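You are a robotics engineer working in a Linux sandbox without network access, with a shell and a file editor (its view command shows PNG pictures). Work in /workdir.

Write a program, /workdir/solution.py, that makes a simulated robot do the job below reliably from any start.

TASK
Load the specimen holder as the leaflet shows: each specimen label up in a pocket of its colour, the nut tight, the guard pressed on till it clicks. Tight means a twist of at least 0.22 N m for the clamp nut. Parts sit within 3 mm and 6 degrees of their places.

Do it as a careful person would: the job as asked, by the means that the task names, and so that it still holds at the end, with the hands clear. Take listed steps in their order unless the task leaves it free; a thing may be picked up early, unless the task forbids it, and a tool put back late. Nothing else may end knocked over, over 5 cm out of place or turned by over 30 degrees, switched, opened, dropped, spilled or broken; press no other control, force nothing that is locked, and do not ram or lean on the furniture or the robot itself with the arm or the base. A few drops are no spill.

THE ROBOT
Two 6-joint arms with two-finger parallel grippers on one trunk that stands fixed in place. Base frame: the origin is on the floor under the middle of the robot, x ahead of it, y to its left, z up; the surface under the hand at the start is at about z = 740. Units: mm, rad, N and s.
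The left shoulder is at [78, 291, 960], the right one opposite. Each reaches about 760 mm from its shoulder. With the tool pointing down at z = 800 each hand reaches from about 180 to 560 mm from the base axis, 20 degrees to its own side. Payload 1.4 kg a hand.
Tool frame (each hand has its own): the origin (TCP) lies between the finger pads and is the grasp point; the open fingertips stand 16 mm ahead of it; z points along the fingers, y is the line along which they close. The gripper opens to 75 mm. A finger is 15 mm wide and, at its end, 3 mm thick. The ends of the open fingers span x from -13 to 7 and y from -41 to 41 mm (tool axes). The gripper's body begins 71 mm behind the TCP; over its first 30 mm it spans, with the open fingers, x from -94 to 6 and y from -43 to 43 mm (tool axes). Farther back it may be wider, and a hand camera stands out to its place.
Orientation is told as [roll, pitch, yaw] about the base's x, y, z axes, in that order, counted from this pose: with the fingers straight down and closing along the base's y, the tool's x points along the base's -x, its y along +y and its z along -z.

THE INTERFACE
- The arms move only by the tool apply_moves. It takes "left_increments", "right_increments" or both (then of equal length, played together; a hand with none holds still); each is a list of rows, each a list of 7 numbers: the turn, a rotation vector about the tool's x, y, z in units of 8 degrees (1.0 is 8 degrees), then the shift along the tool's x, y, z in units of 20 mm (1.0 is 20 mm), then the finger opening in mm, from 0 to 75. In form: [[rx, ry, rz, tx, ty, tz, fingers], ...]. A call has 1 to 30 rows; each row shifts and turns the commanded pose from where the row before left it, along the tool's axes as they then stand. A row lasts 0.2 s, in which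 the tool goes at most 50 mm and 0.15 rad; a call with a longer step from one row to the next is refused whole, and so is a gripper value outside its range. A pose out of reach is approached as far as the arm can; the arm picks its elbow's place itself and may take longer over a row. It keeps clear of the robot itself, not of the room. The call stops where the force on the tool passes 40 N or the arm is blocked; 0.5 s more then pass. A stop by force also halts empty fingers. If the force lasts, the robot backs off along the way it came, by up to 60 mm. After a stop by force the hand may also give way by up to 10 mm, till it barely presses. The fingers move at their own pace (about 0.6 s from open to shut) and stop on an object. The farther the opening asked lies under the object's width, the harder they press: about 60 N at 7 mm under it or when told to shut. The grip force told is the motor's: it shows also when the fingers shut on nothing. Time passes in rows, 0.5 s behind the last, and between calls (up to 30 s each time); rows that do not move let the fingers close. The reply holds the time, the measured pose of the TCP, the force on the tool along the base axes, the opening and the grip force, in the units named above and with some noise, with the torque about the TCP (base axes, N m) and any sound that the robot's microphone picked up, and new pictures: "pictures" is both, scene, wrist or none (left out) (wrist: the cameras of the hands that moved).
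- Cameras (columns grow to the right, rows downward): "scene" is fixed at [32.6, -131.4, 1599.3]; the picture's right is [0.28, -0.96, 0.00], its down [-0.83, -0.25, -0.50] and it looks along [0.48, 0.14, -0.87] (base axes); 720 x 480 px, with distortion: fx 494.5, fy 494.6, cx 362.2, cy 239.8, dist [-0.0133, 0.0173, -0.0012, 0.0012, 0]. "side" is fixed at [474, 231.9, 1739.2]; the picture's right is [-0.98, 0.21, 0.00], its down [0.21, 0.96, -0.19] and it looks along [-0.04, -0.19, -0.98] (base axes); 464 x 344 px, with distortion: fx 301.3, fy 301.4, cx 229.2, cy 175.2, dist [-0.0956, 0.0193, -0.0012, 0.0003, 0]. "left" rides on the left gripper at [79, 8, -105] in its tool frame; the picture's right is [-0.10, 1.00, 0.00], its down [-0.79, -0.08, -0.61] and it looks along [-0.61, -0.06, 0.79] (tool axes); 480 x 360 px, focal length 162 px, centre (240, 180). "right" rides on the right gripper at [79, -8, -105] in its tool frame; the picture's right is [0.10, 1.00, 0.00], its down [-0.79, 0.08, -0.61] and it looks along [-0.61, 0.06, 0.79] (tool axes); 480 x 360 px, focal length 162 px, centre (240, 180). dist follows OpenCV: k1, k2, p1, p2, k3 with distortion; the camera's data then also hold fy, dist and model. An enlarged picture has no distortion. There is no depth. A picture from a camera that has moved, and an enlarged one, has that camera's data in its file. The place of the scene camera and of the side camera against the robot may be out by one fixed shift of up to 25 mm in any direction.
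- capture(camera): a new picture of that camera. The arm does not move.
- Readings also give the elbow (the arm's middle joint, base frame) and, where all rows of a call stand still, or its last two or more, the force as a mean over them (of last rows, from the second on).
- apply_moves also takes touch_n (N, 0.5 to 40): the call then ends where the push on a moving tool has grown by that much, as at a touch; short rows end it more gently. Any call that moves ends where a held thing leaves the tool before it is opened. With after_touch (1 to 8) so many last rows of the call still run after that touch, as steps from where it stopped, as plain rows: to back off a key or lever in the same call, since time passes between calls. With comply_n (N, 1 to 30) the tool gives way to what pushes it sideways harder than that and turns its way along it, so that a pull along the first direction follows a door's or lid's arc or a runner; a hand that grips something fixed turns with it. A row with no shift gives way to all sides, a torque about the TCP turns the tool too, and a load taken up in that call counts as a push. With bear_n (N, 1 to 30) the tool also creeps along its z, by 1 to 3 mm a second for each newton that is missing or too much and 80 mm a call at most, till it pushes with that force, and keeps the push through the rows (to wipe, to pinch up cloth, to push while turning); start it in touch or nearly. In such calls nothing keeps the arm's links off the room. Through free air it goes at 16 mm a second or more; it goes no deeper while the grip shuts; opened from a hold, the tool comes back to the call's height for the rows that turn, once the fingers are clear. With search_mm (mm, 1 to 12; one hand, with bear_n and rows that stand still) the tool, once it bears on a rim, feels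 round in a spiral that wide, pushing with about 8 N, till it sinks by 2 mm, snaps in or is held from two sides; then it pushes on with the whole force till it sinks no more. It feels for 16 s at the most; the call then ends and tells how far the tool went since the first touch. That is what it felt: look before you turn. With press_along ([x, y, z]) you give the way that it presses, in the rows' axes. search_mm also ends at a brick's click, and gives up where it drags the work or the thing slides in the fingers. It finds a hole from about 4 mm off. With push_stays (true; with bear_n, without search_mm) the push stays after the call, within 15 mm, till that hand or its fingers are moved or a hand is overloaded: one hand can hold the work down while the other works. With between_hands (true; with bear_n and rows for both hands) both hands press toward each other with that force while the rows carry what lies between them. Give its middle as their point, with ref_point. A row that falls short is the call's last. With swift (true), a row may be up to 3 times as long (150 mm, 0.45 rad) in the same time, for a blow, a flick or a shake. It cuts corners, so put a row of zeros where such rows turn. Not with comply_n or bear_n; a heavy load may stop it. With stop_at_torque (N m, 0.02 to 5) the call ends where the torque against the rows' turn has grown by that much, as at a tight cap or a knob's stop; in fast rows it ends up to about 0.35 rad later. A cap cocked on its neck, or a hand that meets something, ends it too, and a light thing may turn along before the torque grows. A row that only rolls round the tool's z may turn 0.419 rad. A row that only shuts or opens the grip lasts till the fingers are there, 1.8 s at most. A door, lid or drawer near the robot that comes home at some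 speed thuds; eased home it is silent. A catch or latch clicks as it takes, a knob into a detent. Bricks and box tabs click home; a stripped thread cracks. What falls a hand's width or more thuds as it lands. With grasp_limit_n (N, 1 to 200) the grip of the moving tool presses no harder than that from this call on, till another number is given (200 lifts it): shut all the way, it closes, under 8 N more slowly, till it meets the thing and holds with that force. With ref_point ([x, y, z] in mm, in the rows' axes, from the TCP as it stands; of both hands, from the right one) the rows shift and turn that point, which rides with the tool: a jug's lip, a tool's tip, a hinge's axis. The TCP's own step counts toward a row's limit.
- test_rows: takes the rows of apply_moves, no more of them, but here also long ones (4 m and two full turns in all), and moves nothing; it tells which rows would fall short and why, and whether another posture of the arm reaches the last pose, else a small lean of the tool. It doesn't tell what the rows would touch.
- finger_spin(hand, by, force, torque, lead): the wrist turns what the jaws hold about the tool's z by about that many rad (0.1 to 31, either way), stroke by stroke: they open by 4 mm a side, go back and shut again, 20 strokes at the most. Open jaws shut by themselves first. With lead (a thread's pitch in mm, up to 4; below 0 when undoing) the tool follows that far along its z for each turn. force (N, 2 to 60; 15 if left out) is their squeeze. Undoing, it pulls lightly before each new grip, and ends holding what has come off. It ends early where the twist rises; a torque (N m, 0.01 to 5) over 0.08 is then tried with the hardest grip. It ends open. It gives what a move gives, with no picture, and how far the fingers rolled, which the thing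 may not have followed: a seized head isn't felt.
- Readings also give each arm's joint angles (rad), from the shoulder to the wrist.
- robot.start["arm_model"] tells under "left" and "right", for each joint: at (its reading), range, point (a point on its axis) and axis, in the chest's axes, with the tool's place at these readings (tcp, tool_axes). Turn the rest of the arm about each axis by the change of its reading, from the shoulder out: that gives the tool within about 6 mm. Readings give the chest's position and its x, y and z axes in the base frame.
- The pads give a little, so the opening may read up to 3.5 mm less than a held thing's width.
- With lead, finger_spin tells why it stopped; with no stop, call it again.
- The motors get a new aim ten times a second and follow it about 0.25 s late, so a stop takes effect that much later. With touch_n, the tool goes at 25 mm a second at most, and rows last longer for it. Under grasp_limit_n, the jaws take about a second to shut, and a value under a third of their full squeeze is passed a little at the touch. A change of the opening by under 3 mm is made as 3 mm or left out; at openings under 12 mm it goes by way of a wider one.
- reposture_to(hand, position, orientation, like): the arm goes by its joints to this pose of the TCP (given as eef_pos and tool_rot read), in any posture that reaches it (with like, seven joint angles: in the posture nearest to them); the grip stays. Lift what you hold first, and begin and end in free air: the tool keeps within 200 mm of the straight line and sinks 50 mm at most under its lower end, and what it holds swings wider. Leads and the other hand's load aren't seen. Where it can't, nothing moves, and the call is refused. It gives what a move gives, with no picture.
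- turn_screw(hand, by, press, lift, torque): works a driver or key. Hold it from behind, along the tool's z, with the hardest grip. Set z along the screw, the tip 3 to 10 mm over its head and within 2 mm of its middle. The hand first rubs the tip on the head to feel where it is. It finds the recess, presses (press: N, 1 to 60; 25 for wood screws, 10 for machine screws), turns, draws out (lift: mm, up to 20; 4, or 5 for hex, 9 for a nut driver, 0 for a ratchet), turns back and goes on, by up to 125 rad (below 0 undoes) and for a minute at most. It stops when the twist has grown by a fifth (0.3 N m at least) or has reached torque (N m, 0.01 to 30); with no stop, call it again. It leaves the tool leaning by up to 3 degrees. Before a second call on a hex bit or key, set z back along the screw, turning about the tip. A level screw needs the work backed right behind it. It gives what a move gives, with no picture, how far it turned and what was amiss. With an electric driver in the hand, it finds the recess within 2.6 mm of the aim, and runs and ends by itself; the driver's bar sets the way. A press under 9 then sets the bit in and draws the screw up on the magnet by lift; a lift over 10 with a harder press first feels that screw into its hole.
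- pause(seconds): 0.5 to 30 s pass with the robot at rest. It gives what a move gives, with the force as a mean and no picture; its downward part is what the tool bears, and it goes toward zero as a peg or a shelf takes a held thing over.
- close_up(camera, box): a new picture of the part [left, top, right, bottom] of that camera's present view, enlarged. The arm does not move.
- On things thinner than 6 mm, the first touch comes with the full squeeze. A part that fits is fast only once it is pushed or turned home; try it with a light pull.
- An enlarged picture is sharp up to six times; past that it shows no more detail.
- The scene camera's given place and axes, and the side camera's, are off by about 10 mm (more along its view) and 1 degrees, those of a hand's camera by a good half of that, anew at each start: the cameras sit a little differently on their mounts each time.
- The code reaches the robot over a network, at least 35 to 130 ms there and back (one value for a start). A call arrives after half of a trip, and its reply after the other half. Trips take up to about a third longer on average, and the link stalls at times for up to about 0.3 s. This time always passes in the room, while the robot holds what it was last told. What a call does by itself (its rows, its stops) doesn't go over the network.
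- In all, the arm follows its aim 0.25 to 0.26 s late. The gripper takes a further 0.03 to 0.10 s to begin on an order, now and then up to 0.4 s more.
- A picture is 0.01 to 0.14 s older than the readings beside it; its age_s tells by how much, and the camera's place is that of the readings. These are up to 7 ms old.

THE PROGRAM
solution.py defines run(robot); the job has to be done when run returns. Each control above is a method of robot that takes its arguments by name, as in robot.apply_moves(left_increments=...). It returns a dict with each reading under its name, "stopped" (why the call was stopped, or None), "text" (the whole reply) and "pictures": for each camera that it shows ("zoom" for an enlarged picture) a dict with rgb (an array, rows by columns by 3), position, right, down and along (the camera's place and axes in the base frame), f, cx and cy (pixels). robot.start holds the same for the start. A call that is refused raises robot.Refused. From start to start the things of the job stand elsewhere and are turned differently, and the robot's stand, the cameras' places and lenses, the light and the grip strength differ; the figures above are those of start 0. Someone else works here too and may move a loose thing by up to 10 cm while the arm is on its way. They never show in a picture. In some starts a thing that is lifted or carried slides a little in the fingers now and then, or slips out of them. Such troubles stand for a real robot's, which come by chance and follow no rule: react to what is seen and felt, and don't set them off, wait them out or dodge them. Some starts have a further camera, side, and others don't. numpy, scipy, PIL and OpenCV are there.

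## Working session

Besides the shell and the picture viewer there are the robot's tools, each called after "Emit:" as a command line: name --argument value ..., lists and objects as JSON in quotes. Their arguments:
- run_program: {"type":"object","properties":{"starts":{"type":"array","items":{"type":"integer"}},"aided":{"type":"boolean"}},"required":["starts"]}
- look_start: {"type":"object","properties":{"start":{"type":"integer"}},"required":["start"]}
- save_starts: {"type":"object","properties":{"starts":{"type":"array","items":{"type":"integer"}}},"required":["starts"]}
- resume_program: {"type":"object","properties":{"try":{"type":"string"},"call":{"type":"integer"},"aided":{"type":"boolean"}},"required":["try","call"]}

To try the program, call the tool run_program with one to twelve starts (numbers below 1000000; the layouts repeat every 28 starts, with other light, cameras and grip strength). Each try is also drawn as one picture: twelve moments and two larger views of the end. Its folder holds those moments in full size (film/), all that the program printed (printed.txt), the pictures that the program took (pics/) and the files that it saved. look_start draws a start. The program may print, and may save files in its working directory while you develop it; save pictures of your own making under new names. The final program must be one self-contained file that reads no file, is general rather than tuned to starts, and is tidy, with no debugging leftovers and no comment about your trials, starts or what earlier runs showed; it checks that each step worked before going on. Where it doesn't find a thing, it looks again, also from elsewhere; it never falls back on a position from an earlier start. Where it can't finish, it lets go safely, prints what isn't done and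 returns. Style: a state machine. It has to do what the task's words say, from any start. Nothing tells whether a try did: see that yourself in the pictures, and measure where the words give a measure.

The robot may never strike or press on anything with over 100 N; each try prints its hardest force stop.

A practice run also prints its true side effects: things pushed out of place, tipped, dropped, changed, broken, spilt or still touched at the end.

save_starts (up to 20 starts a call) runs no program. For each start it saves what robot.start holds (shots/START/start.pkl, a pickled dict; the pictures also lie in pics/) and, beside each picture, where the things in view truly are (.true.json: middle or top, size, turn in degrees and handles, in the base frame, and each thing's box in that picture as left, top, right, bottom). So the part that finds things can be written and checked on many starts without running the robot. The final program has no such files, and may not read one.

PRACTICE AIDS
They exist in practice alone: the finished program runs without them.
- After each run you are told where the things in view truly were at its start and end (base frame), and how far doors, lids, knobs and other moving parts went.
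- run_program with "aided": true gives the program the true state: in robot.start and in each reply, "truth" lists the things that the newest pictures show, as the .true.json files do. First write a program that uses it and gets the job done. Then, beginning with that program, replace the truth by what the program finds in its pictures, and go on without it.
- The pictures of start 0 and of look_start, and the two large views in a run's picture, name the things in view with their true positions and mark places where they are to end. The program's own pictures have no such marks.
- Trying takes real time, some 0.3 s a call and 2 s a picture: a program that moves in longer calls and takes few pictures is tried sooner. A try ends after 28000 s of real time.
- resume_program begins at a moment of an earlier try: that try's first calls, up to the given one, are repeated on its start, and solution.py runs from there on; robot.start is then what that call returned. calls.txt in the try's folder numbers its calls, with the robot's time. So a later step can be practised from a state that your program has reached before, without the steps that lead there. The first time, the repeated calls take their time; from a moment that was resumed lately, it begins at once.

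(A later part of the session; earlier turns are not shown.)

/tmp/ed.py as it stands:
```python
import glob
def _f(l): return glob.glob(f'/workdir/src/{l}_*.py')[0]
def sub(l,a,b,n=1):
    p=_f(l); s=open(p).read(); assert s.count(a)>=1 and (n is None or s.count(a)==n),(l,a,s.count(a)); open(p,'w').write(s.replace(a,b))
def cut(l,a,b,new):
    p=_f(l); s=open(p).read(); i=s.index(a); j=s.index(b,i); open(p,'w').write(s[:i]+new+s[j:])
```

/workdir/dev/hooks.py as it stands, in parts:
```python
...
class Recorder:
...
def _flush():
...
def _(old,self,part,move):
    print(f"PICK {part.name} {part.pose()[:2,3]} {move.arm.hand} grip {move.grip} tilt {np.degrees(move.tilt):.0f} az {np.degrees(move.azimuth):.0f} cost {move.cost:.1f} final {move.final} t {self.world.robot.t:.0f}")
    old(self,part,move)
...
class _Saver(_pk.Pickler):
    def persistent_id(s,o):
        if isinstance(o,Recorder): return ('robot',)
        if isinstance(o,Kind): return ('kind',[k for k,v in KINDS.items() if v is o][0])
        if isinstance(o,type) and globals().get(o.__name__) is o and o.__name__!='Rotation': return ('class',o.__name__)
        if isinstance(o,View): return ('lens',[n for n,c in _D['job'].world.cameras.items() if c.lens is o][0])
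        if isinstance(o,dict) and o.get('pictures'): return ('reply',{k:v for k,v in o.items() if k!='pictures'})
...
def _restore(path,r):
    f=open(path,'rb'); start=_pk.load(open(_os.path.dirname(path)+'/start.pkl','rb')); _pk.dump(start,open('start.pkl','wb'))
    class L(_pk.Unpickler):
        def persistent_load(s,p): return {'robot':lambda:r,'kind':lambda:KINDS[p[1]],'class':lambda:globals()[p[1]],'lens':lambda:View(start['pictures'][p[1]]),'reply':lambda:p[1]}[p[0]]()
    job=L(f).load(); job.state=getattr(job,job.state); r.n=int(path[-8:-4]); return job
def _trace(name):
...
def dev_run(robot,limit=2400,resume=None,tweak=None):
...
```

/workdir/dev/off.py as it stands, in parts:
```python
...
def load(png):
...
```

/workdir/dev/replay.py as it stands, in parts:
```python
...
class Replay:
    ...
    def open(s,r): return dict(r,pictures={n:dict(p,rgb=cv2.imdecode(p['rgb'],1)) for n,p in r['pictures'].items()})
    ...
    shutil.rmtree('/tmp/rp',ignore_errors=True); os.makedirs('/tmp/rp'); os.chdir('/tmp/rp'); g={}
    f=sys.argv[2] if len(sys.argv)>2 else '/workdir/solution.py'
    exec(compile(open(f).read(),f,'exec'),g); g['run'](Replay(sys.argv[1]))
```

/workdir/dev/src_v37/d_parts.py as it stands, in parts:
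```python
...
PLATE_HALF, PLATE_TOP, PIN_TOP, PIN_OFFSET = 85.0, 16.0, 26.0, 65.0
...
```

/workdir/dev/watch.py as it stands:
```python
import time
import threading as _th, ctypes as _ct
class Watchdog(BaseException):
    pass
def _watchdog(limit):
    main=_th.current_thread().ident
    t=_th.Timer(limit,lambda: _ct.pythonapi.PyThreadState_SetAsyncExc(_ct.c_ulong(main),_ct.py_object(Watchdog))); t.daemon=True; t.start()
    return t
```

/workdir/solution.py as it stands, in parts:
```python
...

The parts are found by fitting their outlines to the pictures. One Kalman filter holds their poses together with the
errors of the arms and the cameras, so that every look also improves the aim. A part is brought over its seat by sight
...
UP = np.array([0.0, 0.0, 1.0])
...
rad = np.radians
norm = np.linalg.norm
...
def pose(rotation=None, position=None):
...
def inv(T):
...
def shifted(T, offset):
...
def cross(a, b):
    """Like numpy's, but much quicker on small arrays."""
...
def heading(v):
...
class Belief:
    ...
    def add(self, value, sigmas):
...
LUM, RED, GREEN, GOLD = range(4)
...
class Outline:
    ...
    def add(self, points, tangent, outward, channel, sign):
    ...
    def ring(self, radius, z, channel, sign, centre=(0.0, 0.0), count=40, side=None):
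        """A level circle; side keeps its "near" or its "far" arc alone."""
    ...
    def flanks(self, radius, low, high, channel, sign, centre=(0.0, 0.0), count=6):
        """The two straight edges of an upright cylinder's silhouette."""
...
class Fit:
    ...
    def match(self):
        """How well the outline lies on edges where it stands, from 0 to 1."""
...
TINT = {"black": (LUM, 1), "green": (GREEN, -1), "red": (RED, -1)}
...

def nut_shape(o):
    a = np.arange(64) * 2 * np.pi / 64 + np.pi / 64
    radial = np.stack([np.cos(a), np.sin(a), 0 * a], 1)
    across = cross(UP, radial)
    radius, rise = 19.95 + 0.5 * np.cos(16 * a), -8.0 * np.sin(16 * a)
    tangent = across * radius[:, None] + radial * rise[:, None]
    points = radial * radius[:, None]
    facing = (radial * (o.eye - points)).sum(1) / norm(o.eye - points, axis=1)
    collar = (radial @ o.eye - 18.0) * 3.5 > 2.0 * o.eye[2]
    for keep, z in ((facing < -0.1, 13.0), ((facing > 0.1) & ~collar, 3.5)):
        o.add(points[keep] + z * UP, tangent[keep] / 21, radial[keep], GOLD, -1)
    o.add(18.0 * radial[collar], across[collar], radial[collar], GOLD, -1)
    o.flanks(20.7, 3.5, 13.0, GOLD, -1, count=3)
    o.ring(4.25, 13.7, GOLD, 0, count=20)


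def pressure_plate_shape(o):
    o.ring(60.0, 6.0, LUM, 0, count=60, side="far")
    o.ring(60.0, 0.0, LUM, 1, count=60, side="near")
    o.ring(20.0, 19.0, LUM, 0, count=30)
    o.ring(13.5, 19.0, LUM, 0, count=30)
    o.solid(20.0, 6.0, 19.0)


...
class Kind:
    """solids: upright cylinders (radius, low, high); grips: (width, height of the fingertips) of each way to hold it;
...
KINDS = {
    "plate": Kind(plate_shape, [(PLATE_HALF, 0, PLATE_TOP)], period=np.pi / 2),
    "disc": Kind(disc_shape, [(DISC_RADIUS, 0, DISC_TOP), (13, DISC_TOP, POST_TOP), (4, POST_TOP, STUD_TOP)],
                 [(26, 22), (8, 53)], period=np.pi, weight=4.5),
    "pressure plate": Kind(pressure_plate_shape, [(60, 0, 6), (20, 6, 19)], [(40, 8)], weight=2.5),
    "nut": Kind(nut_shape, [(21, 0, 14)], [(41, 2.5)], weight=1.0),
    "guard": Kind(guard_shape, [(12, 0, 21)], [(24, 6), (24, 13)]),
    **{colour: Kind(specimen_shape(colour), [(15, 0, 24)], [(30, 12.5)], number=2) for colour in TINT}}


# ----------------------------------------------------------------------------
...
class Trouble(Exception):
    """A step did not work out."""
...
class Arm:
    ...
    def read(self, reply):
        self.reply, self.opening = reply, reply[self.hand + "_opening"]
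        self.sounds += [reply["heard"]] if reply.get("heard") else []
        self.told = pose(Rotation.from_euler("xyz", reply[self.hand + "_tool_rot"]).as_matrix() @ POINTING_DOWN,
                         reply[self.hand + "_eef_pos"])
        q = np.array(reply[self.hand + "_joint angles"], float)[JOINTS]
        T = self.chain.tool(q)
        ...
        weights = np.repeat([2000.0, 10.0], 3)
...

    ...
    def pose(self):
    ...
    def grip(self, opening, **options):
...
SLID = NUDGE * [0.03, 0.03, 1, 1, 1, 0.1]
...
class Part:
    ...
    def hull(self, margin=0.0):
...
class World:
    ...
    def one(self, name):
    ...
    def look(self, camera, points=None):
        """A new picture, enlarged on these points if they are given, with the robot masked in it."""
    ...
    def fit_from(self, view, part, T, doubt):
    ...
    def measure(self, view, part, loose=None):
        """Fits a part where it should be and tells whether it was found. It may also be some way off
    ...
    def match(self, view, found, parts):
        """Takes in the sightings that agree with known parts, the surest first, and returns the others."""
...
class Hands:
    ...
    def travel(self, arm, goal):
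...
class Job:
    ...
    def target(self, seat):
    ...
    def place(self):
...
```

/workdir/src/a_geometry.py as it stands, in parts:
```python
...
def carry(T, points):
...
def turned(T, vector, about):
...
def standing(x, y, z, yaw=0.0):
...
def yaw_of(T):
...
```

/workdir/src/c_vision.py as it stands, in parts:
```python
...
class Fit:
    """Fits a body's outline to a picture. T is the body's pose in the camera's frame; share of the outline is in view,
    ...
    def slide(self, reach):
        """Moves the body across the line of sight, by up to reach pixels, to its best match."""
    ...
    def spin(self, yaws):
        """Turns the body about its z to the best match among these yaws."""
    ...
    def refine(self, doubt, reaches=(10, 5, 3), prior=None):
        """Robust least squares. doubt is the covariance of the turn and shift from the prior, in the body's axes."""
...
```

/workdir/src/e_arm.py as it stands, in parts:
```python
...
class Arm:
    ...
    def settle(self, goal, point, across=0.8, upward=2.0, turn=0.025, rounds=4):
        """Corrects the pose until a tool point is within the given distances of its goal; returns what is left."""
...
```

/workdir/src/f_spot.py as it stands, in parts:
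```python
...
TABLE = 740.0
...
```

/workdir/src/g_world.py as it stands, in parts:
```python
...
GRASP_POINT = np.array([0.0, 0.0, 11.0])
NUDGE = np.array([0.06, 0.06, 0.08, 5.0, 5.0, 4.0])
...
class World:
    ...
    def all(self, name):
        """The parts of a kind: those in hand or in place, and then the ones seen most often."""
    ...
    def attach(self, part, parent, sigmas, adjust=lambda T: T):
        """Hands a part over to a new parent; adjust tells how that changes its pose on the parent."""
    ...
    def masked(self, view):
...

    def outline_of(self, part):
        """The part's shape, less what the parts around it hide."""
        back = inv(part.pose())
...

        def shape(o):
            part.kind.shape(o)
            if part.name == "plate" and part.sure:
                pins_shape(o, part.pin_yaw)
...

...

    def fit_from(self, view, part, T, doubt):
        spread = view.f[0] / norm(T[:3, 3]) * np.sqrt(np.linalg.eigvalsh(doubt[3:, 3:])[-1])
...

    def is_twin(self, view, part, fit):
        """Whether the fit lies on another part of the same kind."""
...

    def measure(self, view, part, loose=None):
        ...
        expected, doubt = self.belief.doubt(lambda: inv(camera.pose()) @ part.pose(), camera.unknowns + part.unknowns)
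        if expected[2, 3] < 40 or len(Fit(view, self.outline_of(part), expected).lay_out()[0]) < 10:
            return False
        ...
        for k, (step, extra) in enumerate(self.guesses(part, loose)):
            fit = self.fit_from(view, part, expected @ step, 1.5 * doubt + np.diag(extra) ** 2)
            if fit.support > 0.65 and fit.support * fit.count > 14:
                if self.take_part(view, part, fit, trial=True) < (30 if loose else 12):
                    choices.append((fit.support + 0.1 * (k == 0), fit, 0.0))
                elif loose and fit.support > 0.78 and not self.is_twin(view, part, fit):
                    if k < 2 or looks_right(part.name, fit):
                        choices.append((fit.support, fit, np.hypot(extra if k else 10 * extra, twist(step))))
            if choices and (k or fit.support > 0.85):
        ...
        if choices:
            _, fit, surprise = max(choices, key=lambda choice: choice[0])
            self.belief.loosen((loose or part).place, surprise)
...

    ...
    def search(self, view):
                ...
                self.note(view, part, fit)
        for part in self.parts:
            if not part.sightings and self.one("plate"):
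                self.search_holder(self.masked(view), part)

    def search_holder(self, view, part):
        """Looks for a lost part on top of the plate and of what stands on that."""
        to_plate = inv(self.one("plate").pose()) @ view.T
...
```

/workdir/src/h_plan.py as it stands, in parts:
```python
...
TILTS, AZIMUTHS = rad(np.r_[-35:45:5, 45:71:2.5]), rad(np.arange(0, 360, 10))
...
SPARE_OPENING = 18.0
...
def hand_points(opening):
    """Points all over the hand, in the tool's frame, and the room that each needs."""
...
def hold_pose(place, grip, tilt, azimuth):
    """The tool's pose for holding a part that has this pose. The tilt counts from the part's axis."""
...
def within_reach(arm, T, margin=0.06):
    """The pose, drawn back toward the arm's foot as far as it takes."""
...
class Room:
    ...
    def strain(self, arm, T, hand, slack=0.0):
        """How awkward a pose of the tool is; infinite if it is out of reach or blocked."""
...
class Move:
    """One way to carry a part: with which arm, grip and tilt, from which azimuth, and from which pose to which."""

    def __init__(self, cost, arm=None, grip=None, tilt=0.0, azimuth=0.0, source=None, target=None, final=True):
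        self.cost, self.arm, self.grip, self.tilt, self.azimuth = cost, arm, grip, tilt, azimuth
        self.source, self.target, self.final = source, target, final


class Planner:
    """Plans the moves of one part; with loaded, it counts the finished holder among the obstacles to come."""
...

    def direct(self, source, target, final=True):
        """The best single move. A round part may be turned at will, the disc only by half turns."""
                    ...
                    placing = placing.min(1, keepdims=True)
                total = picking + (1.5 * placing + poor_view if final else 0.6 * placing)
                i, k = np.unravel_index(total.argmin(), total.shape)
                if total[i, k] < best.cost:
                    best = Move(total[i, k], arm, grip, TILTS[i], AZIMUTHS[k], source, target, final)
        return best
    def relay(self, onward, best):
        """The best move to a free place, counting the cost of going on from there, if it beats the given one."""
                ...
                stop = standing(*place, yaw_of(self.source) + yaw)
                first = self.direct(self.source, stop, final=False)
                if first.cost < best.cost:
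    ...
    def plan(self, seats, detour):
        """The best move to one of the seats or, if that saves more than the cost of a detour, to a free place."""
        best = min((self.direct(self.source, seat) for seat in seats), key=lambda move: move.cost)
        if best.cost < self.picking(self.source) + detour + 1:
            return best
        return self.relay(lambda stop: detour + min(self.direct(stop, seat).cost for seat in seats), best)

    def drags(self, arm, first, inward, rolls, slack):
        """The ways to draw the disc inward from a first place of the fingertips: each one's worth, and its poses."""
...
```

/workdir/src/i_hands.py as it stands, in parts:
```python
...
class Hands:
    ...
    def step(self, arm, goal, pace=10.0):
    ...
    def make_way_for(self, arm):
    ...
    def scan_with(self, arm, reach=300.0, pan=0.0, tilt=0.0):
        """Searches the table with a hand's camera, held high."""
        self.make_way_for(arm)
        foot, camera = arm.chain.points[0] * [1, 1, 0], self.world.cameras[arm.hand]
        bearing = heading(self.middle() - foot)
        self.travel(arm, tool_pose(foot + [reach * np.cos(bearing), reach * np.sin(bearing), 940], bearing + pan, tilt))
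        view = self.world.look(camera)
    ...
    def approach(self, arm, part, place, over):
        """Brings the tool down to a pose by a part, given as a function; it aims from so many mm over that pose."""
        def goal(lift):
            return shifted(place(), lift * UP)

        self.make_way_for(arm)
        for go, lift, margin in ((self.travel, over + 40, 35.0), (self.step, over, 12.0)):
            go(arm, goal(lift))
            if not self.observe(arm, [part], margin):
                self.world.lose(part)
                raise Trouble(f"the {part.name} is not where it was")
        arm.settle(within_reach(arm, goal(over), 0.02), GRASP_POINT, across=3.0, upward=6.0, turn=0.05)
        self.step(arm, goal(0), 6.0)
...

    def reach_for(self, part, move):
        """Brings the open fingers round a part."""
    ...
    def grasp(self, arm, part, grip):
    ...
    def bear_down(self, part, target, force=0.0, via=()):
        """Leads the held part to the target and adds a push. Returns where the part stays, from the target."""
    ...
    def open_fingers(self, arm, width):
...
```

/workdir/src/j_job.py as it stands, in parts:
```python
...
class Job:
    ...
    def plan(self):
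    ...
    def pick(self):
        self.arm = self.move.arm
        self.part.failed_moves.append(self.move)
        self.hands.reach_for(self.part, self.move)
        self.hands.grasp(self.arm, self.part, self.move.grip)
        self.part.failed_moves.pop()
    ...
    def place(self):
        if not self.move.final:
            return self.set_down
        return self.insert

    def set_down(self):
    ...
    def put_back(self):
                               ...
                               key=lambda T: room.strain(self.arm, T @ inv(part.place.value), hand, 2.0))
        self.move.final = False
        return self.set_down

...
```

View /workdir/runs/038_start21/film.png

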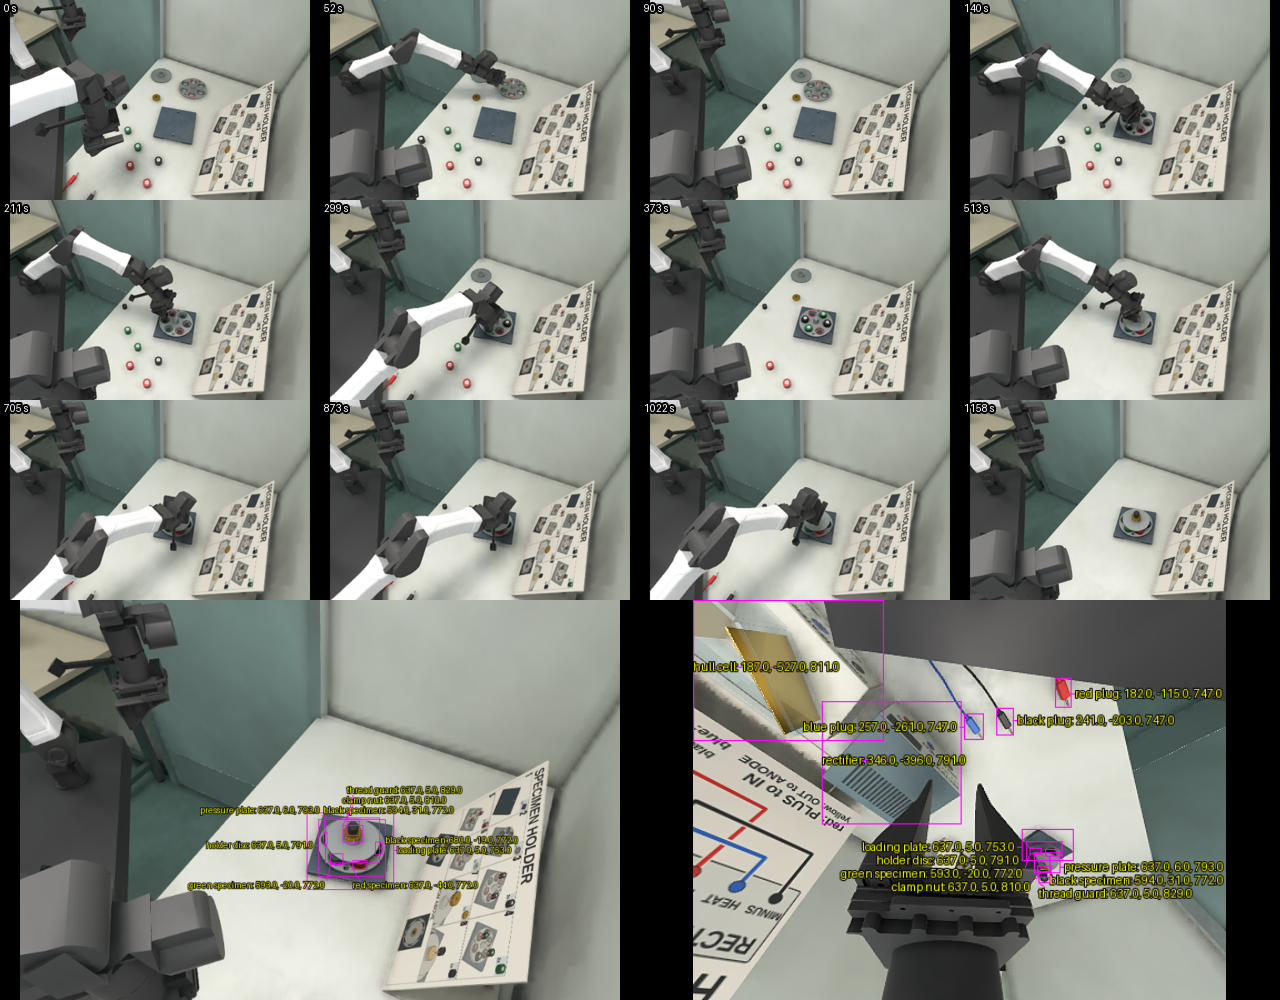

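```bash
cd /workdir && grep -n "PICK" runs/037_start57/log.txt | cut -c1-120; ls runs/037_start57/ck*; cat > dev/drop.py <<'EOF'
# development only: deliberate drops to practise the recovery
def dropper(drops,until):
    def tweak(job):
        old=Hands.bring
        def bring(self,part,target,heights,marks):
            if drops and drops[0][0]==part.name and marks:
                _,r,az=drops.pop(0); arm=part.parent; c=self.world.one('plate').pose()[:3,3]
                a=heading(arm.chain.points[0]-c)+rad(az); off=r*np.array([np.cos(a),np.sin(a),0])
                self.travel(arm,shifted(target(),off+heights[0]*UP)@inv(part.place.value))
                print('DROP',part.name,r,az,part.pose()[:3,3]); arm.grip(part.grip[0]+8); arm.grip(0)
                raise Trouble('dropped on purpose')
            return old(self,part,target,heights,marks)
        Hands.bring=bring
        oc=Job.check
        def check(self):
            nxt=oc(self)
            return None if self.part.name==until and not drops else nxt
        check.__name__='check'; Job.check=check
    return tweak
EOF
cat > mk.sh <<'EOF'
#!/bin/bash
cd /workdir; cat src/*.py dev/watch.py dev/hooks.py dev/drop.py ${1:-exp.py} > solution.py; python -m py_compile solution.py
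EOF
```

```text
24:PICK disc [460.3 752.3] left grip (26, 22) tilt 30 az 50 cost 3.8 final True t 42
38:PICK black [406.2 232.5] left grip (30, 12.5) tilt 10 az 350 cost 1.0 final True t 87
54:PICK black [257.5 385.6] left grip (30, 12.5) tilt -10 az 20 cost 1.4 final True t 121
71:PICK green [589.5 407.9] left grip (30, 12.5) tilt 30 az 320 cost 5.4 final True t 155
87:PICK green [392.3 103.9] left grip (30, 12.5) tilt 25 az 320 cost 2.5 final True t 192
103:PICK red [260.8 264.6] left grip (30, 12.5) tilt 10 az 310 cost 1.4 final True t 226
119:PICK red [533.3 294.3] left grip (30, 12.5) tilt 25 az 330 cost 2.5 final True t 259
135:PICK pressure plate [257.9 578.7] left grip (40, 8) tilt 10 az 50 cost 0.5 final True t 291
151:PICK nut [333.4 137.7] left grip (41, 2.5) tilt 10 az 330 cost 0.5 final True t 329
170:PICK nut [451.2 442.7] left grip (41, 4.0) tilt 10 az 118 cost 0.0 final True t 362
224:PICK guard [500.6 572.1] left grip (24, 6) tilt 15 az 30 cost 1.2 final True t 664
runs/037_start57/ck0018.pkl
runs/037_start57/ck0025.pkl
runs/037_start57/ck0039.pkl
runs/037_start57/ck0045.pkl
runs/037_start57/ck0058.pkl
runs/037_start57/ck0064.pkl
runs/037_start57/ck0077.pkl
runs/037_start57/ck0085.pkl
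runs/037_start57/ck0096.pkl
runs/037_start57/ck0102.pkl
runs/037_start57/ck0115.pkl
runs/037_start57/ck0121.pkl
runs/037_start57/ck0133.pkl
runs/037_start57/ck0139.pkl
runs/037_start57/ck0151.pkl
runs/037_start57/ck0157.pkl
runs/037_start57/ck0171.pkl
runs/037_start57/ck0177.pkl
runs/037_start57/ck0189.pkl
runs/037_start57/ck0333.pkl
runs/037_start57/ck0342.pkl
runs/037_start57/ck0360.pkl
```

```bash
cd /workdir && cat > exp2.py <<'EOF'
def run(robot):
    dev_run(robot,limit=900,resume='/workdir/runs/037_start57/ck0177.pkl',tweak=dropper([('nut',42,20),('nut',66,-30),('nut',100,10)],'nut'))
EOF
./mk.sh exp2.py
```

```text
(no output)
```

Emit:
resume_program --try "037_start57" --call 177

```text
start 57: the program ran to its end; ended at 703 s after 143 calls; force stops 0; side effects: none; picture: runs/039_start57/film.png
truly, at the start (base frame, mm): loading plate middle [460.0, 435.0, 753.0], turned -91.0 degrees; holder disc middle [471.0, 747.0, 774.0], turned 125.0 degrees; black specimen middle [413.0, 226.0, 752.0], turned 28.0 degrees; green specimen middle [596.0, 399.0, 752.0], turned 168.0 degrees; red specimen middle [540.0, 286.0, 752.0], turned 108.0 degrees; black specimen middle [266.0, 380.0, 752.0], turned -161.0 degrees; green specimen middle [398.0, 98.0, 752.0], turned -92.0 degrees; red specimen middle [268.0, 259.0, 752.0], turned 60.0 degrees; pressure plate middle [268.0, 573.0, 749.0], turned 59.0 degrees; clamp nut middle [340.0, 132.0, 747.0], turned 93.0 degrees; thread guard middle [510.0, 563.0, 750.0], turned -37.0 degrees; red plug middle [260.0, 47.0, 747.0], turned 90.0 degrees; black plug middle [364.0, 27.0, 747.0], turned 90.0 degrees; yellow plug middle [312.0, -73.0, 747.0], turned 90.0 degrees; blue plug middle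 [416.0, -3.0, 747.0], turned 90.0 degrees; rectifier middle [575.0, -35.0, 791.0], turned -90.0 degrees
truly, at the end (base frame, mm): loading plate middle [460.0, 435.0, 753.0], turned -91.0 degrees; holder disc middle [461.0, 435.0, 791.0], turned 89.0 degrees; green specimen middle [418.0, 460.0, 772.0], turned -151.0 degrees; black specimen middle [459.0, 385.0, 772.0], turned 139.0 degrees; green specimen middle [503.0, 410.0, 772.0], turned -72.0 degrees; red specimen middle [417.0, 411.0, 772.0], turned 140.0 degrees; pressure plate middle [461.0, 435.0, 793.0], turned 28.0 degrees; clamp nut middle [375.0, 384.0, 764.0], turned -117.0 degrees; thread guard middle [510.0, 563.0, 750.0], turned -37.0 degrees; yellow plug middle [312.0, -73.0, 747.0], turned 90.0 degrees; red plug middle [260.0, 47.0, 747.0], turned 90.0 degrees; ammeter middle [550.0, -420.0, 804.0], turned -90.0 degrees; hull cell middle [555.0, -240.0, 811.0], turned -90.0 degrees; black plug middle [364.0, 27.0, 747.0], turned 90.0 degrees; blue plug middle [416.0, -3.0, 747.0], turned 90.0 degrees
DROP nut 42 20 [418.7 414.  844.6]
Trouble: dropped on purpose
DROP nut 66 -30 [385.9 452.8 844.2]
Trouble: dropped on purpose
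Trouble: the nut is not where it was
Trouble: the nut is not where it was
Trouble: the nut is not where it was
DROP nut 100 10 [363.5 391.8 841.3]
Trouble: dropped on purpose
Trouble: the nut is not where it was
The nut is out of reach.
Not done: nut, guard, tightening the nut
calls 320 t 703 cpu 110
```

```bash
cd /workdir; grep -v "^== search" runs/039_start57/log.txt | cut -c1-150; ls runs/039_start57/*.jpg | tr '\n' ' ' | sed 's#runs/039_start57/##g'
```

```text
DROP nut 42 20 [418.7 414.  844.6]
Trouble: dropped on purpose
== recover [180] t 350
PICK nut [421.1 415.4] left grip (41, 2.5) tilt 10 az 10 cost 0.5 final True t 471
  [226] nut: sup 0.98 n 81 chi 2 moved [-3.  -0.1  4.6]
  [228] nut: sup 0.93 n 83 chi 2 moved [-0.9  0.2  0.3]
  [229] settle [ 3.1 -1.8  0.3] 0.7deg -> [ 0.1  0.8 -0.5] 0.3deg in 1
  [230] settle [-0.4  1.2  1.2] 0.2deg
DROP nut 66 -30 [385.9 452.8 844.2]
Trouble: dropped on purpose
== recover [234] t 496
PICK nut [324.1 461.4] left grip (41, 2.5) tilt 10 az 10 cost 0.5 final True t 507
  [244] nut: sup 0.68 n 82 chi 2 moved [-1.2  0.9 -0.7]
  [246] nut: sup 0.55 n 82 NOT FOUND
Trouble: the nut is not where it was
== recover [246] t 519
PICK nut [323.6 461.8] left grip (41, 2.5) tilt 15 az 70 cost 1.4 final True t 532
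  [255] nut: sup 0.68 n 82 chi 5 moved [-0.1 -0.7 -0.6]
  [257] nut: sup 0.42 n 84 NOT FOUND
Trouble: the nut is not where it was
== recover [257] t 546
PICK nut [323.4 461.4] left grip (41, 2.5) tilt 15 az 320 cost 2.2 final True t 561
  [266] nut: sup 0.65 n 81 chi 9 moved [-0.1  2.1 -0.8]
  [268] nut: sup 0.43 n 84 NOT FOUND
Trouble: the nut is not where it was
== recover [268] t 574
PICK nut [324.1 462.1] left grip (41, 2.5) tilt -10 az 100 cost 2.5 final True t 587
  [277] nut: sup 0.76 n 74 chi 1 moved [-0.9 -1.7 -0.3]
  [279] nut: sup 0.77 n 78 chi 1 moved [-0.6 -0.4 -0.2]
  [280] settle [-1.2 -2.8 -1.1] 0.6deg -> [-0.4 -1.1 -1.3] 0.2deg in 1
  [281] settle [1.  0.7 1.4] 0.6deg
DROP nut 100 10 [363.5 391.8 841.3]
Trouble: dropped on purpose
== recover [286] t 620
PICK nut [368.8 390.3] left grip (41, 2.5) tilt 20 az 10 cost 1.3 final True t 670
  [310] nut: sup 0.47 n 68 NOT FOUND
Trouble: the nut is not where it was
== recover [310] t 677
The nut is out of reach.
== finish [319] t 696
Not done: nut, guard, tightening the nut
o185.jpg o187.jpg o188.jpg o190.jpg o193.jpg o195.jpg o196.jpg o197.jpg o198.jpg o199.jpg o200.jpg o202.jpg o205.jpg o208.jpg o211.jpg o214.jpg o217.jpg o220.jpg o223.jpg o226.jpg o228.jpg o239.jpg o241.jpg o242.jpg o244.jpg o246.jpg o250.jpg o252.jpg o253.jpg o255.jpg o257.jpg o261.jpg o263.jpg o264.jpg o266.jpg o268.jpg o272.jpg o274.jpg o275.jpg o277.jpg o279.jpg o291.jpg o293.jpg o294.jpg o296.jpg o299.jpg o301.jpg o302.jpg o303.jpg o304.jpg o305.jpg o306.jpg o308.jpg o310.jpg o314.jpg o316.jpg o317.jpg o319.jpg 
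```

```bash
cd /workdir && cd runs/039_start57 && python ../../tools/mont.py /tmp/m.png 3 0.7 o185.jpg o223.jpg o246.jpg o279.jpg o291.jpg o310.jpg
```

```text
(no output)
```

View /tmp/m.png

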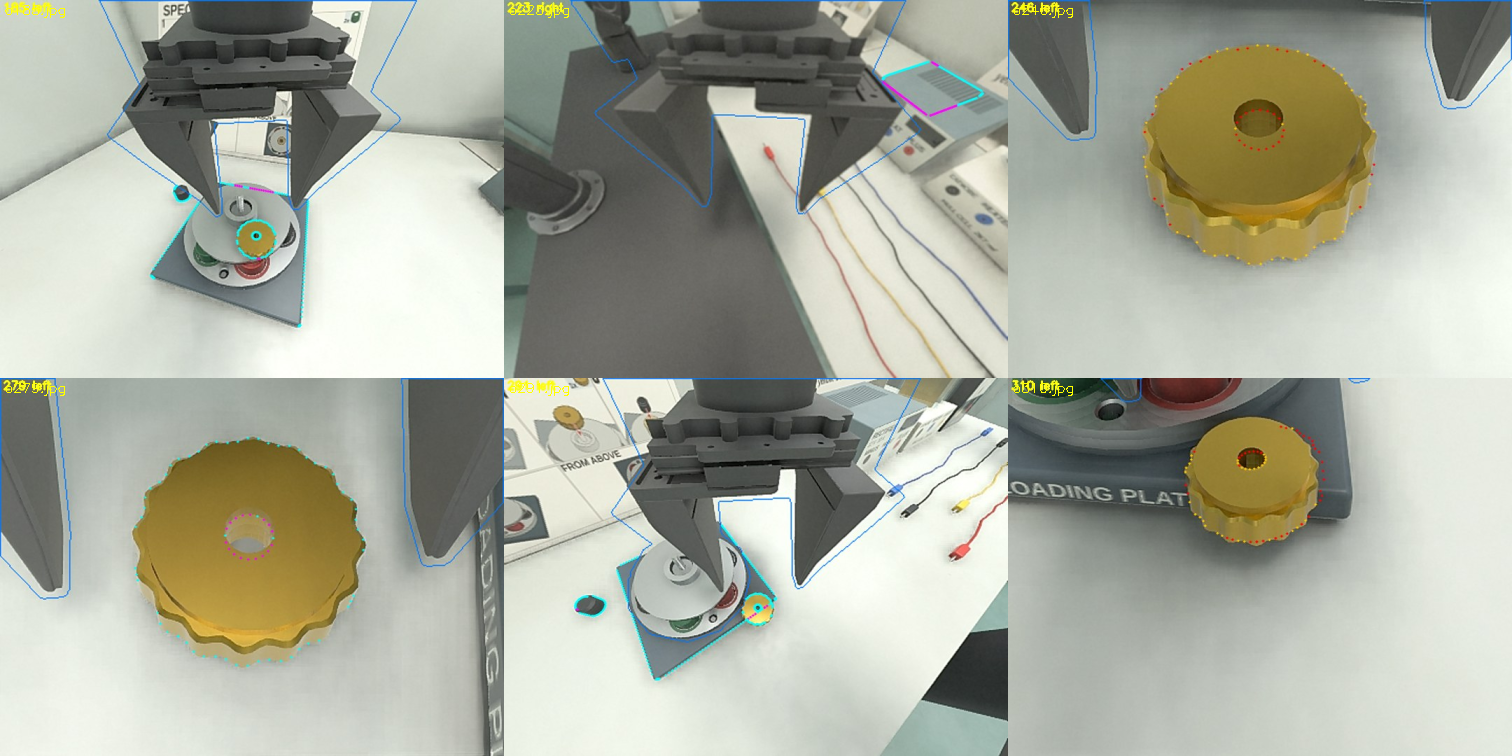

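```bash
cd /workdir && cp -r src dev/src_v38 && python - <<'EOF'
exec(open('/tmp/ed.py').read())
cut('d','def nut_shape(o):','def pressure_plate_shape','''def nut_shape(way):
    """way is 1 for a nut that stands on its collar, and -1 for one that lies upside down."""
    a = np.arange(64) * 2 * np.pi / 64 + np.pi / 64
    radial = np.stack([np.cos(a), np.sin(a), 0 * a], 1)
    across = cross(UP, radial)
    radius, rise = 19.95 + 0.5 * np.cos(16 * a), -8.0 * np.sin(16 * a)
    tangent = across * radius[:, None] + radial * rise[:, None]
    points, top, shoulder, foot = radial * radius[:, None], 7 + 6 * way, 7 - 3.5 * way, 7 - 7 * way

    def shape(o):
        facing = way * (radial * (o.eye - points)).sum(1) / norm(o.eye - points, axis=1)
        collar = way * (radial @ o.eye - 18.0) * 3.5 > 2.0 * (o.eye[2] - foot)
        for keep, z in ((facing < -0.1, top), ((facing > 0.1) & ~collar, shoulder)):
            o.add(points[keep] + z * UP, tangent[keep] / 21, radial[keep], GOLD, -1)
        o.add(18.0 * radial[collar] + foot * UP, across[collar], radial[collar], GOLD, -1)
        o.flanks(20.7, shoulder, top, GOLD, -1, count=3)
        o.ring(4.25, 13.7, GOLD, 0, count=20)
    return shape


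''')
sub('d','"nut": Kind(nut_shape,','"nut": Kind(nut_shape(1),')
sub('d','''number=2) for colour in TINT}}
''','''number=2) for colour in TINT}}
UPTURNED_NUT = Kind(nut_shape(-1), [(21, 0, 14)], [(41, 2.0)], weight=1.0)
''')
EOF
./mk.sh; cat > /tmp/n1.py <<'EOF'
import sys,os,pickle
os.makedirs('/tmp/f1',exist_ok=True); os.chdir('/tmp/f1')
exec(compile(open('/workdir/solution.py').read(),'solution.py','exec'))
import glob
def case(run_,ck,ns,off=0):
    log=pickle.load(open(f'/workdir/runs/{run_}/rec.pkl','rb'))
    def reply(n):
        c=dict(log[n][2]); c['pictures']={k:dict(p,rgb=cv2.imdecode(p['rgb'],1)) for k,p in c['pictures'].items()}; return c
    class Fake:
        Refused=Exception; start=reply(0); n=0
        def close_up(s,**k): return reply(s.n-off)
    r=Recorder(Fake()); job=_restore(f'/workdir/runs/{run_}/ck{ck:04d}.pkl',r); w=job.world; p=w.one('nut'); k0=ck+1
    for n in ns:
        hand=log[n-off][1]['camera']; arm=w.arms[hand]
        for k in range(k0,n):
            if hand+'_eef_pos' in log[k-off][2]: arm.read(log[k-off][2])
        k0=n; r.robot.n=n; r.n=n-1
        view=w.look(w.cameras[hand],p.hull(12))
        T,doubt=w.belief.doubt(lambda: inv(view.camera.pose())@p.pose(),view.camera.unknowns+p.unknowns); out=[]
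        for p.kind in (KINDS['nut'],UPTURNED_NUT):
            f=w.fit_from(view,p,T,1.5*doubt+np.diag(SLID)**2); out.append(f); _D['fits'].append((f,p.kind is UPTURNED_NUT))
        e=inv(T)[:3,3]; print(run_,n,'elev %.0f dist %.0f'%(np.degrees(np.arcsin(e[2]/norm(e))),norm(e)),['%.2f/%.2f'%(f.support,f.match()) for f in out])
        p.kind=(KINDS['nut'],UPTURNED_NUT)[out[1].support>out[0].support]; w.measure(view,p,p)
print(sorted(glob.glob('/workdir/runs/039_start57/ck*')))
for ck,ns in ((223,(226,228)),(242,(244,246)),(253,(255,257)),(264,(266,268)),(275,(277,279)),(308,(310,))): case('039_start57',ck,ns,177)
case('037_start57',171,(174,176))
_flush()
EOF
python /tmp/n1.py 2>&1 | cut -c1-600; grep -A3 "PICK nut \[333" runs/037_start57/log.txt
```

```text
['/workdir/runs/039_start57/ck0177.pkl', '/workdir/runs/039_start57/ck0223.pkl', '/workdir/runs/039_start57/ck0231.pkl', '/workdir/runs/039_start57/ck0242.pkl', '/workdir/runs/039_start57/ck0253.pkl', '/workdir/runs/039_start57/ck0264.pkl', '/workdir/runs/039_start57/ck0275.pkl', '/workdir/runs/039_start57/ck0282.pkl', '/workdir/runs/039_start57/ck0308.pkl', '/workdir/runs/039_start57/ck0319.pkl']
039_start57 226 elev 61 dist 190 ['0.96/0.70', '0.85/0.94']
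  [226] nut: sup 0.98 n 81 chi 2 moved [-3.  -0.1  4.6]
039_start57 228 elev 54 dist 156 ['0.93/0.52', '0.48/0.70']
  [228] nut: sup 0.93 n 83 chi 2 moved [-0.9  0.2  0.3]
039_start57 244 elev 61 dist 191 ['0.68/0.49', '0.96/0.94']
  [244] nut: sup 0.96 n 82 chi 1 moved [-0.4  1.   0.2]
039_start57 246 elev 53 dist 157 ['0.39/0.19', '0.82/0.85']
  [246] nut: sup 0.83 n 83 chi 2 moved [-0.5  0.1  0.1]
039_start57 255 elev 57 dist 190 ['0.65/0.49', '0.95/0.95']
  [255] nut: sup 0.96 n 82 chi 0 moved [0.3 0.  0.3]
039_start57 257 elev 49 dist 156 ['0.32/0.30', '0.86/0.89']
  [257] nut: sup 0.87 n 83 chi 0 moved [-0.1 -0.2  0.1]
039_start57 266 elev 58 dist 187 ['0.61/0.51', '0.93/0.98']
  [266] nut: sup 0.93 n 82 chi 1 moved [0.4 1.7 0.4]
039_start57 268 elev 49 dist 155 ['0.29/0.37', '0.83/0.96']
  [268] nut: sup 0.85 n 84 chi 2 moved [0.  0.5 0. ]
039_start57 277 elev 74 dist 200 ['0.76/0.76', '0.96/0.95']
  [277] nut: sup 0.97 n 74 chi 1 moved [-0.9 -1.   0.2]
039_start57 279 elev 69 dist 161 ['0.76/0.38', '0.99/0.87']
  [279] nut: sup 0.99 n 78 chi 2 moved [-0.5 -0.5  0.8]
039_start57 310 elev 54 dist 185 ['0.43/0.39', '0.20/0.37']
  [310] nut: sup 0.47 n 68 NOT FOUND
Traceback (most recent call last):
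  File "/tmp/n1.py", line 26, in <module>
    case('037_start57',171,(174,176))
    ~~~~^^^^^^^^^^^^^^^^^^^^^^^^^^^^^
  File "/tmp/n1.py", line 14, in case
    hand=log[n-off][1]['camera']; arm=w.arms[hand]
         ~~~~~~~~~~~~~^^^^^^^^^^
KeyError: 'camera'
PICK nut [333.4 137.7] left grip (41, 2.5) tilt 10 az 330 cost 0.5 final True t 329
  [173] nut: sup 0.96 n 81 chi 1 moved [-0.3  1.4 -0.1]
  [175] nut: sup 0.94 n 83 chi 7 moved [-0.5 -0.4  0.9]
  [175] settle [ 0.5  0.1 -0.1] 0.3deg
```

```bash
cd /workdir && python - <<'EOF'
exec(open('/tmp/ed.py').read())
# perception: either way up
sub('g','''    def outline_of(self, part):
        """The part's shape, less what the parts around it hide."""''','''    def outline_of(self, part, kind):
        """The part's shape as one of this kind, less what the parts around it hide."""''')
sub('g','            part.kind.shape(o)\n','            kind.shape(o)\n')
cut('g','    def fit_from(self','    def is_twin','''    def fit_from(self, view, part, kind, T, doubt):
        spread = view.f[0] / norm(T[:3, 3]) * np.sqrt(np.linalg.eigvalsh(doubt[3:, 3:])[-1])
        fit = Fit(view, self.outline_of(part, kind), T).slide(2.5 * spread + 2)
        if part.name == "nut":
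            T = T @ standing(0, 0, 0, yaw_of(inv(T) @ fit.spin(rad(np.arange(-9, 12, 3.75))).T))
        return fit.refine(doubt, (22, 13)[:int(spread > 25)] + (min(0.5 * spread, 10) + 3, 4, 3), T)

    def fit_either_way(self, view, part, T, doubt):
        """The fit, and the kind that gave it: a loose nut that fits badly may lie the other way up."""
        fit = self.fit_from(view, part, part.kind, T, doubt)
        if part.name == "nut" and part.parent is None and fit.support < 0.85:
            kind = KINDS["nut"] if part.kind is UPTURNED_NUT else UPTURNED_NUT
            other = self.fit_from(view, part, kind, T, doubt)
            if other.support > max(fit.support + 0.15, 0.78):
                return other, kind
        return fit, part.kind

''')
sub('g','len(Fit(view, self.outline_of(part), expected)','len(Fit(view, self.outline_of(part, part.kind), expected)')
sub('g','fit = self.fit_from(view, part, expected @ step,','fit, kind = self.fit_either_way(view, part, expected @ step,')
sub('g','(fit.support + 0.1 * (k == 0), fit, 0.0)','(fit.support + 0.1 * (k == 0), fit, kind, 0.0)')
sub('g','(fit.support, fit, np.hypot(','(fit.support, fit, kind, np.hypot(')
sub('g','_, fit, surprise = max(','_, fit, part.kind, surprise = max(')
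# a part that seems to lie within the plate is on top of it
sub('g','''        for part in self.parts:
            if not part.sightings and self.one("plate"):
                self.search_holder(self.masked(view), part)
''','''        for plate, part in product(self.all("plate"), self.parts):
            inside = np.abs((inv(plate.pose()) @ part.pose())[:2, 3]).max() < PLATE_HALF + 10
            if part.parent is None and part.grip and (inside or not part.sightings):
                self.search_holder(self.masked(view), part)
''')
sub('g','"""Looks for a lost part on top of the plate and of what stands on that."""','"""Looks for a part that has left the fingers on top of the plate and of what stands on that."""')
# planning
sub('h','''    """One way to carry a part: with which arm, grip and tilt, from which azimuth, and from which pose to which."""

    def __init__(self, cost, arm=None, grip=None, tilt=0.0, azimuth=0.0, source=None, target=None, final=True):
        self.cost, self.arm, self.grip, self.tilt, self.azimuth = cost, arm, grip, tilt, azimuth
        self.source, self.target, self.final = source, target, final
''','''    """One way to carry a part: with which arm, grip and tilt, from which azimuth, from which pose to which,
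    and whether that is to its "seat", to a "rest" on the table or onto its "rim"."""

    def __init__(self, cost, arm=None, grip=None, tilt=0.0, azimuth=0.0, source=None, target=None, to="seat"):
        self.cost, self.arm, self.grip, self.tilt, self.azimuth = cost, arm, grip, tilt, azimuth
        self.source, self.target, self.to = source, target, to
''')
sub('h','def direct(self, source, target, final=True):','def direct(self, source, target, to="seat"):')
sub('h','poor_view if final else','poor_view if to == "seat" else')
sub('h','source, target, final)','source, target, to)')
sub('h','stop, final=False)','stop, "rest")')
sub('h','''    def drags(self,''','''    def flip(self, T):
        """The best move that takes an upturned nut from this pose on the table and stands it on its rim."""
        moves, tilts = [Move(np.inf)], rad([-45, 0, 45])
        for (arm, grip), azimuth in product(self.ways, AZIMUTHS) if T[2, 3] < TABLE + 4 else ():
            hand, axis = hand_points(grip[0] + SPARE_OPENING), np.array([np.sin(azimuth), -np.cos(azimuth), 0.0])
            cost = max(self.after.strain(arm, hold_pose(T, grip, tilt, azimuth), hand) for tilt in tilts)
            on_rim = shifted(turned(T, np.pi / 2 * axis, T[:3, 3] + 7 * UP), 13.5 * UP)
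            moves.append(Move(cost, arm, grip, tilts[0], azimuth, T, on_rim, "rim"))
        return min(moves, key=lambda move: move.cost)

    def drags(self,''')
sub('h','''        """The best move to one of the seats or, if that saves more than the cost of a detour, to a free place."""
''','''        """The best move to one of the seats or, if that saves more than the cost of a detour, to a free place."""
        if self.part.kind is UPTURNED_NUT:
            return self.relay(lambda stop: detour + self.flip(stop).cost, self.flip(self.source))
''')
# states
sub('j','''        self.arm = self.move.arm
        self.part.failed_moves.append(self.move)
        self.hands.reach_for(self.part, self.move)
''','''        self.arm, kind = self.move.arm, self.part.kind
        self.part.failed_moves.append(self.move)
        self.hands.reach_for(self.part, self.move)
        if self.part.kind is not kind:
            raise Trouble(f"the {self.part.name} lies the other way up")
''')
sub('j','''        if not self.move.final:
            return self.set_down
        return self.insert
''','''        return {"seat": self.insert, "rest": self.set_down, "rim": self.turn_over}[self.move.to]

    def turn_over(self):
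        """Stands the upturned nut on its rim, and takes it anew from the side that belongs up."""
        nut, arm, move = self.part, self.arm, self.move
        self.hands.bring(nut, lambda: move.target, (25, 6), [])
        self.hands.bear_down(nut, move.target, 1.0)
        self.world.attach(nut, None, 0.3 * NUDGE, lambda T: turned(T, np.pi * T[:3, 0], carry(T, 7 * UP)))
        nut.kind, move.to = KINDS["nut"], "rest"
        self.hands.open_fingers(arm, nut.grip[0])
        goal = hold_pose(nut.pose(), nut.kind.grips[0], -move.tilt, move.azimuth)
        self.hands.travel(arm, shifted(goal, 35 * UP))
        self.hands.descend(arm, nut, goal, 35.0)
        self.hands.grasp(arm, nut, nut.kind.grips[0])
        return self.put_back
''')
sub('j','        self.move.final = False\n','        self.move.to = "rest"\n')
cut('i','''        arm.settle(within_reach(arm, goal(over), 0.02), GRASP_POINT, across=3.0''','''    def reach_for''','''        self.descend(arm, part, place(), over)

    def descend(self, arm, part, goal, over):
        arm.settle(within_reach(arm, shifted(goal, over * UP), 0.02), GRASP_POINT, across=3.0, upward=6.0, turn=0.05)
        self.step(arm, goal, 6.0)
        if arm.settle(within_reach(arm, goal, 0.02), GRASP_POINT, across=1.5, upward=2.0, turn=0.035)[2] < -6:
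            raise Trouble(f"the hand cannot get down to the {part.name}")

''')
sub('i','''        def goal(lift):
            return shifted(place(), lift * UP)

        self.make_way_for(arm)
        for go, lift, margin in ((self.travel, over + 40, 35.0), (self.step, over, 12.0)):
            go(arm, goal(lift))
''','''        self.make_way_for(arm)
        for go, lift, margin in ((self.travel, over + 40, 35.0), (self.step, over, 12.0)):
            go(arm, shifted(place(), lift * UP))
''')
s=open('dev/hooks.py').read()
s=s.replace("final {move.final}","final {move.to=='seat'}").replace("return ('kind',[k for k,v in KINDS.items() if v is o][0])","return ('kind',([k for k,v in KINDS.items() if v is o]+['up'])[0])").replace("'kind':lambda:KINDS[p[1]]","'kind':lambda:KINDS.get(p[1],UPTURNED_NUT)")
s=s.replace("job=L(f).load(); ","job=L(f).load(); job.move and not hasattr(job.move,'to') and setattr(job.move,'to','seat' if job.move.final else 'rest'); ")
s=s.replace("""{'(held)' if part.held else ''}: \"""","""{'(held)' if part.held else ''}{'(up)' if part.kind is UPTURNED_NUT else ''}: \"""")
open('dev/hooks.py','w').write(s)
EOF
grep -n "final" src/*.py; grep -n "\.grip\b" src/g_world.py
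cat > exp2.py <<'EOF'
def run(robot):
    dev_run(robot,limit=900,resume='/workdir/runs/039_start57/ck0242.pkl',tweak=dropper([],'nut'))
EOF
./mk.sh exp2.py; cat > /tmp/n2.py <<'EOF'
exec(open('/tmp/n1.py').read().split('def case')[0])
log=pickle.load(open('/workdir/runs/037_start57/rec.pkl','rb'))
class Fake:
    Refused=Exception; start=dict(log[0][2],pictures={}); n=0
for run_,ck in (('039_start57',242),('039_start57',308),('037_start100',0),('037_start19',0),('036_start13',0)):
    if not ck: ck=max(int(f[-8:-4]) for f in glob.glob(f'/workdir/runs/{run_}/ck*') if int(f[-8:-4])<170)
    job=_restore(f'/workdir/runs/{run_}/ck{ck:04d}.pkl',Recorder(Fake())); w=job.world; p=w.one('nut'); p.kind=UPTURNED_NUT; t0=time.process_time()
    P=Planner(w,p); m=P.plan([],6); print(run_,p.pose()[:3,3],m.arm and m.arm.hand,m.to,round(m.cost,1),np.degrees([m.tilt,m.azimuth]),m.target is not None and m.target[:3,3],'%.1fs'%(time.process_time()-t0))
EOF
python /tmp/n2.py; tail -3 runs/039_start57/calls.txt; head -3 runs/039_start57/calls.txt
```

```text
60:        self.parent, self.grip, self.failed_moves = None, None, []
300:            if part.parent is None and part.grip and (inside or not part.sightings):
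039_start57 [324.1 461.4 740. ] None seat inf [0. 0.] False 4.6s
039_start57 [368.8 390.3 740.1] None seat inf [0. 0.] False 5.2s
037_start100 [452.7   8.8 740. ] None seat inf [0. 0.] False 7.2s
037_start19 [235.3 258.2 740. ] None seat inf [0. 0.] False 7.3s
036_start13 [362.9 129.7 740. ] None seat inf [0. 0.] False 7.9s
318 695.9 s apply_moves
319 695.9 s capture
320 702.8 s apply_moves
1 0.9 s reposture_to
2 1.8 s reposture_to
3 4.4 s apply_moves
```

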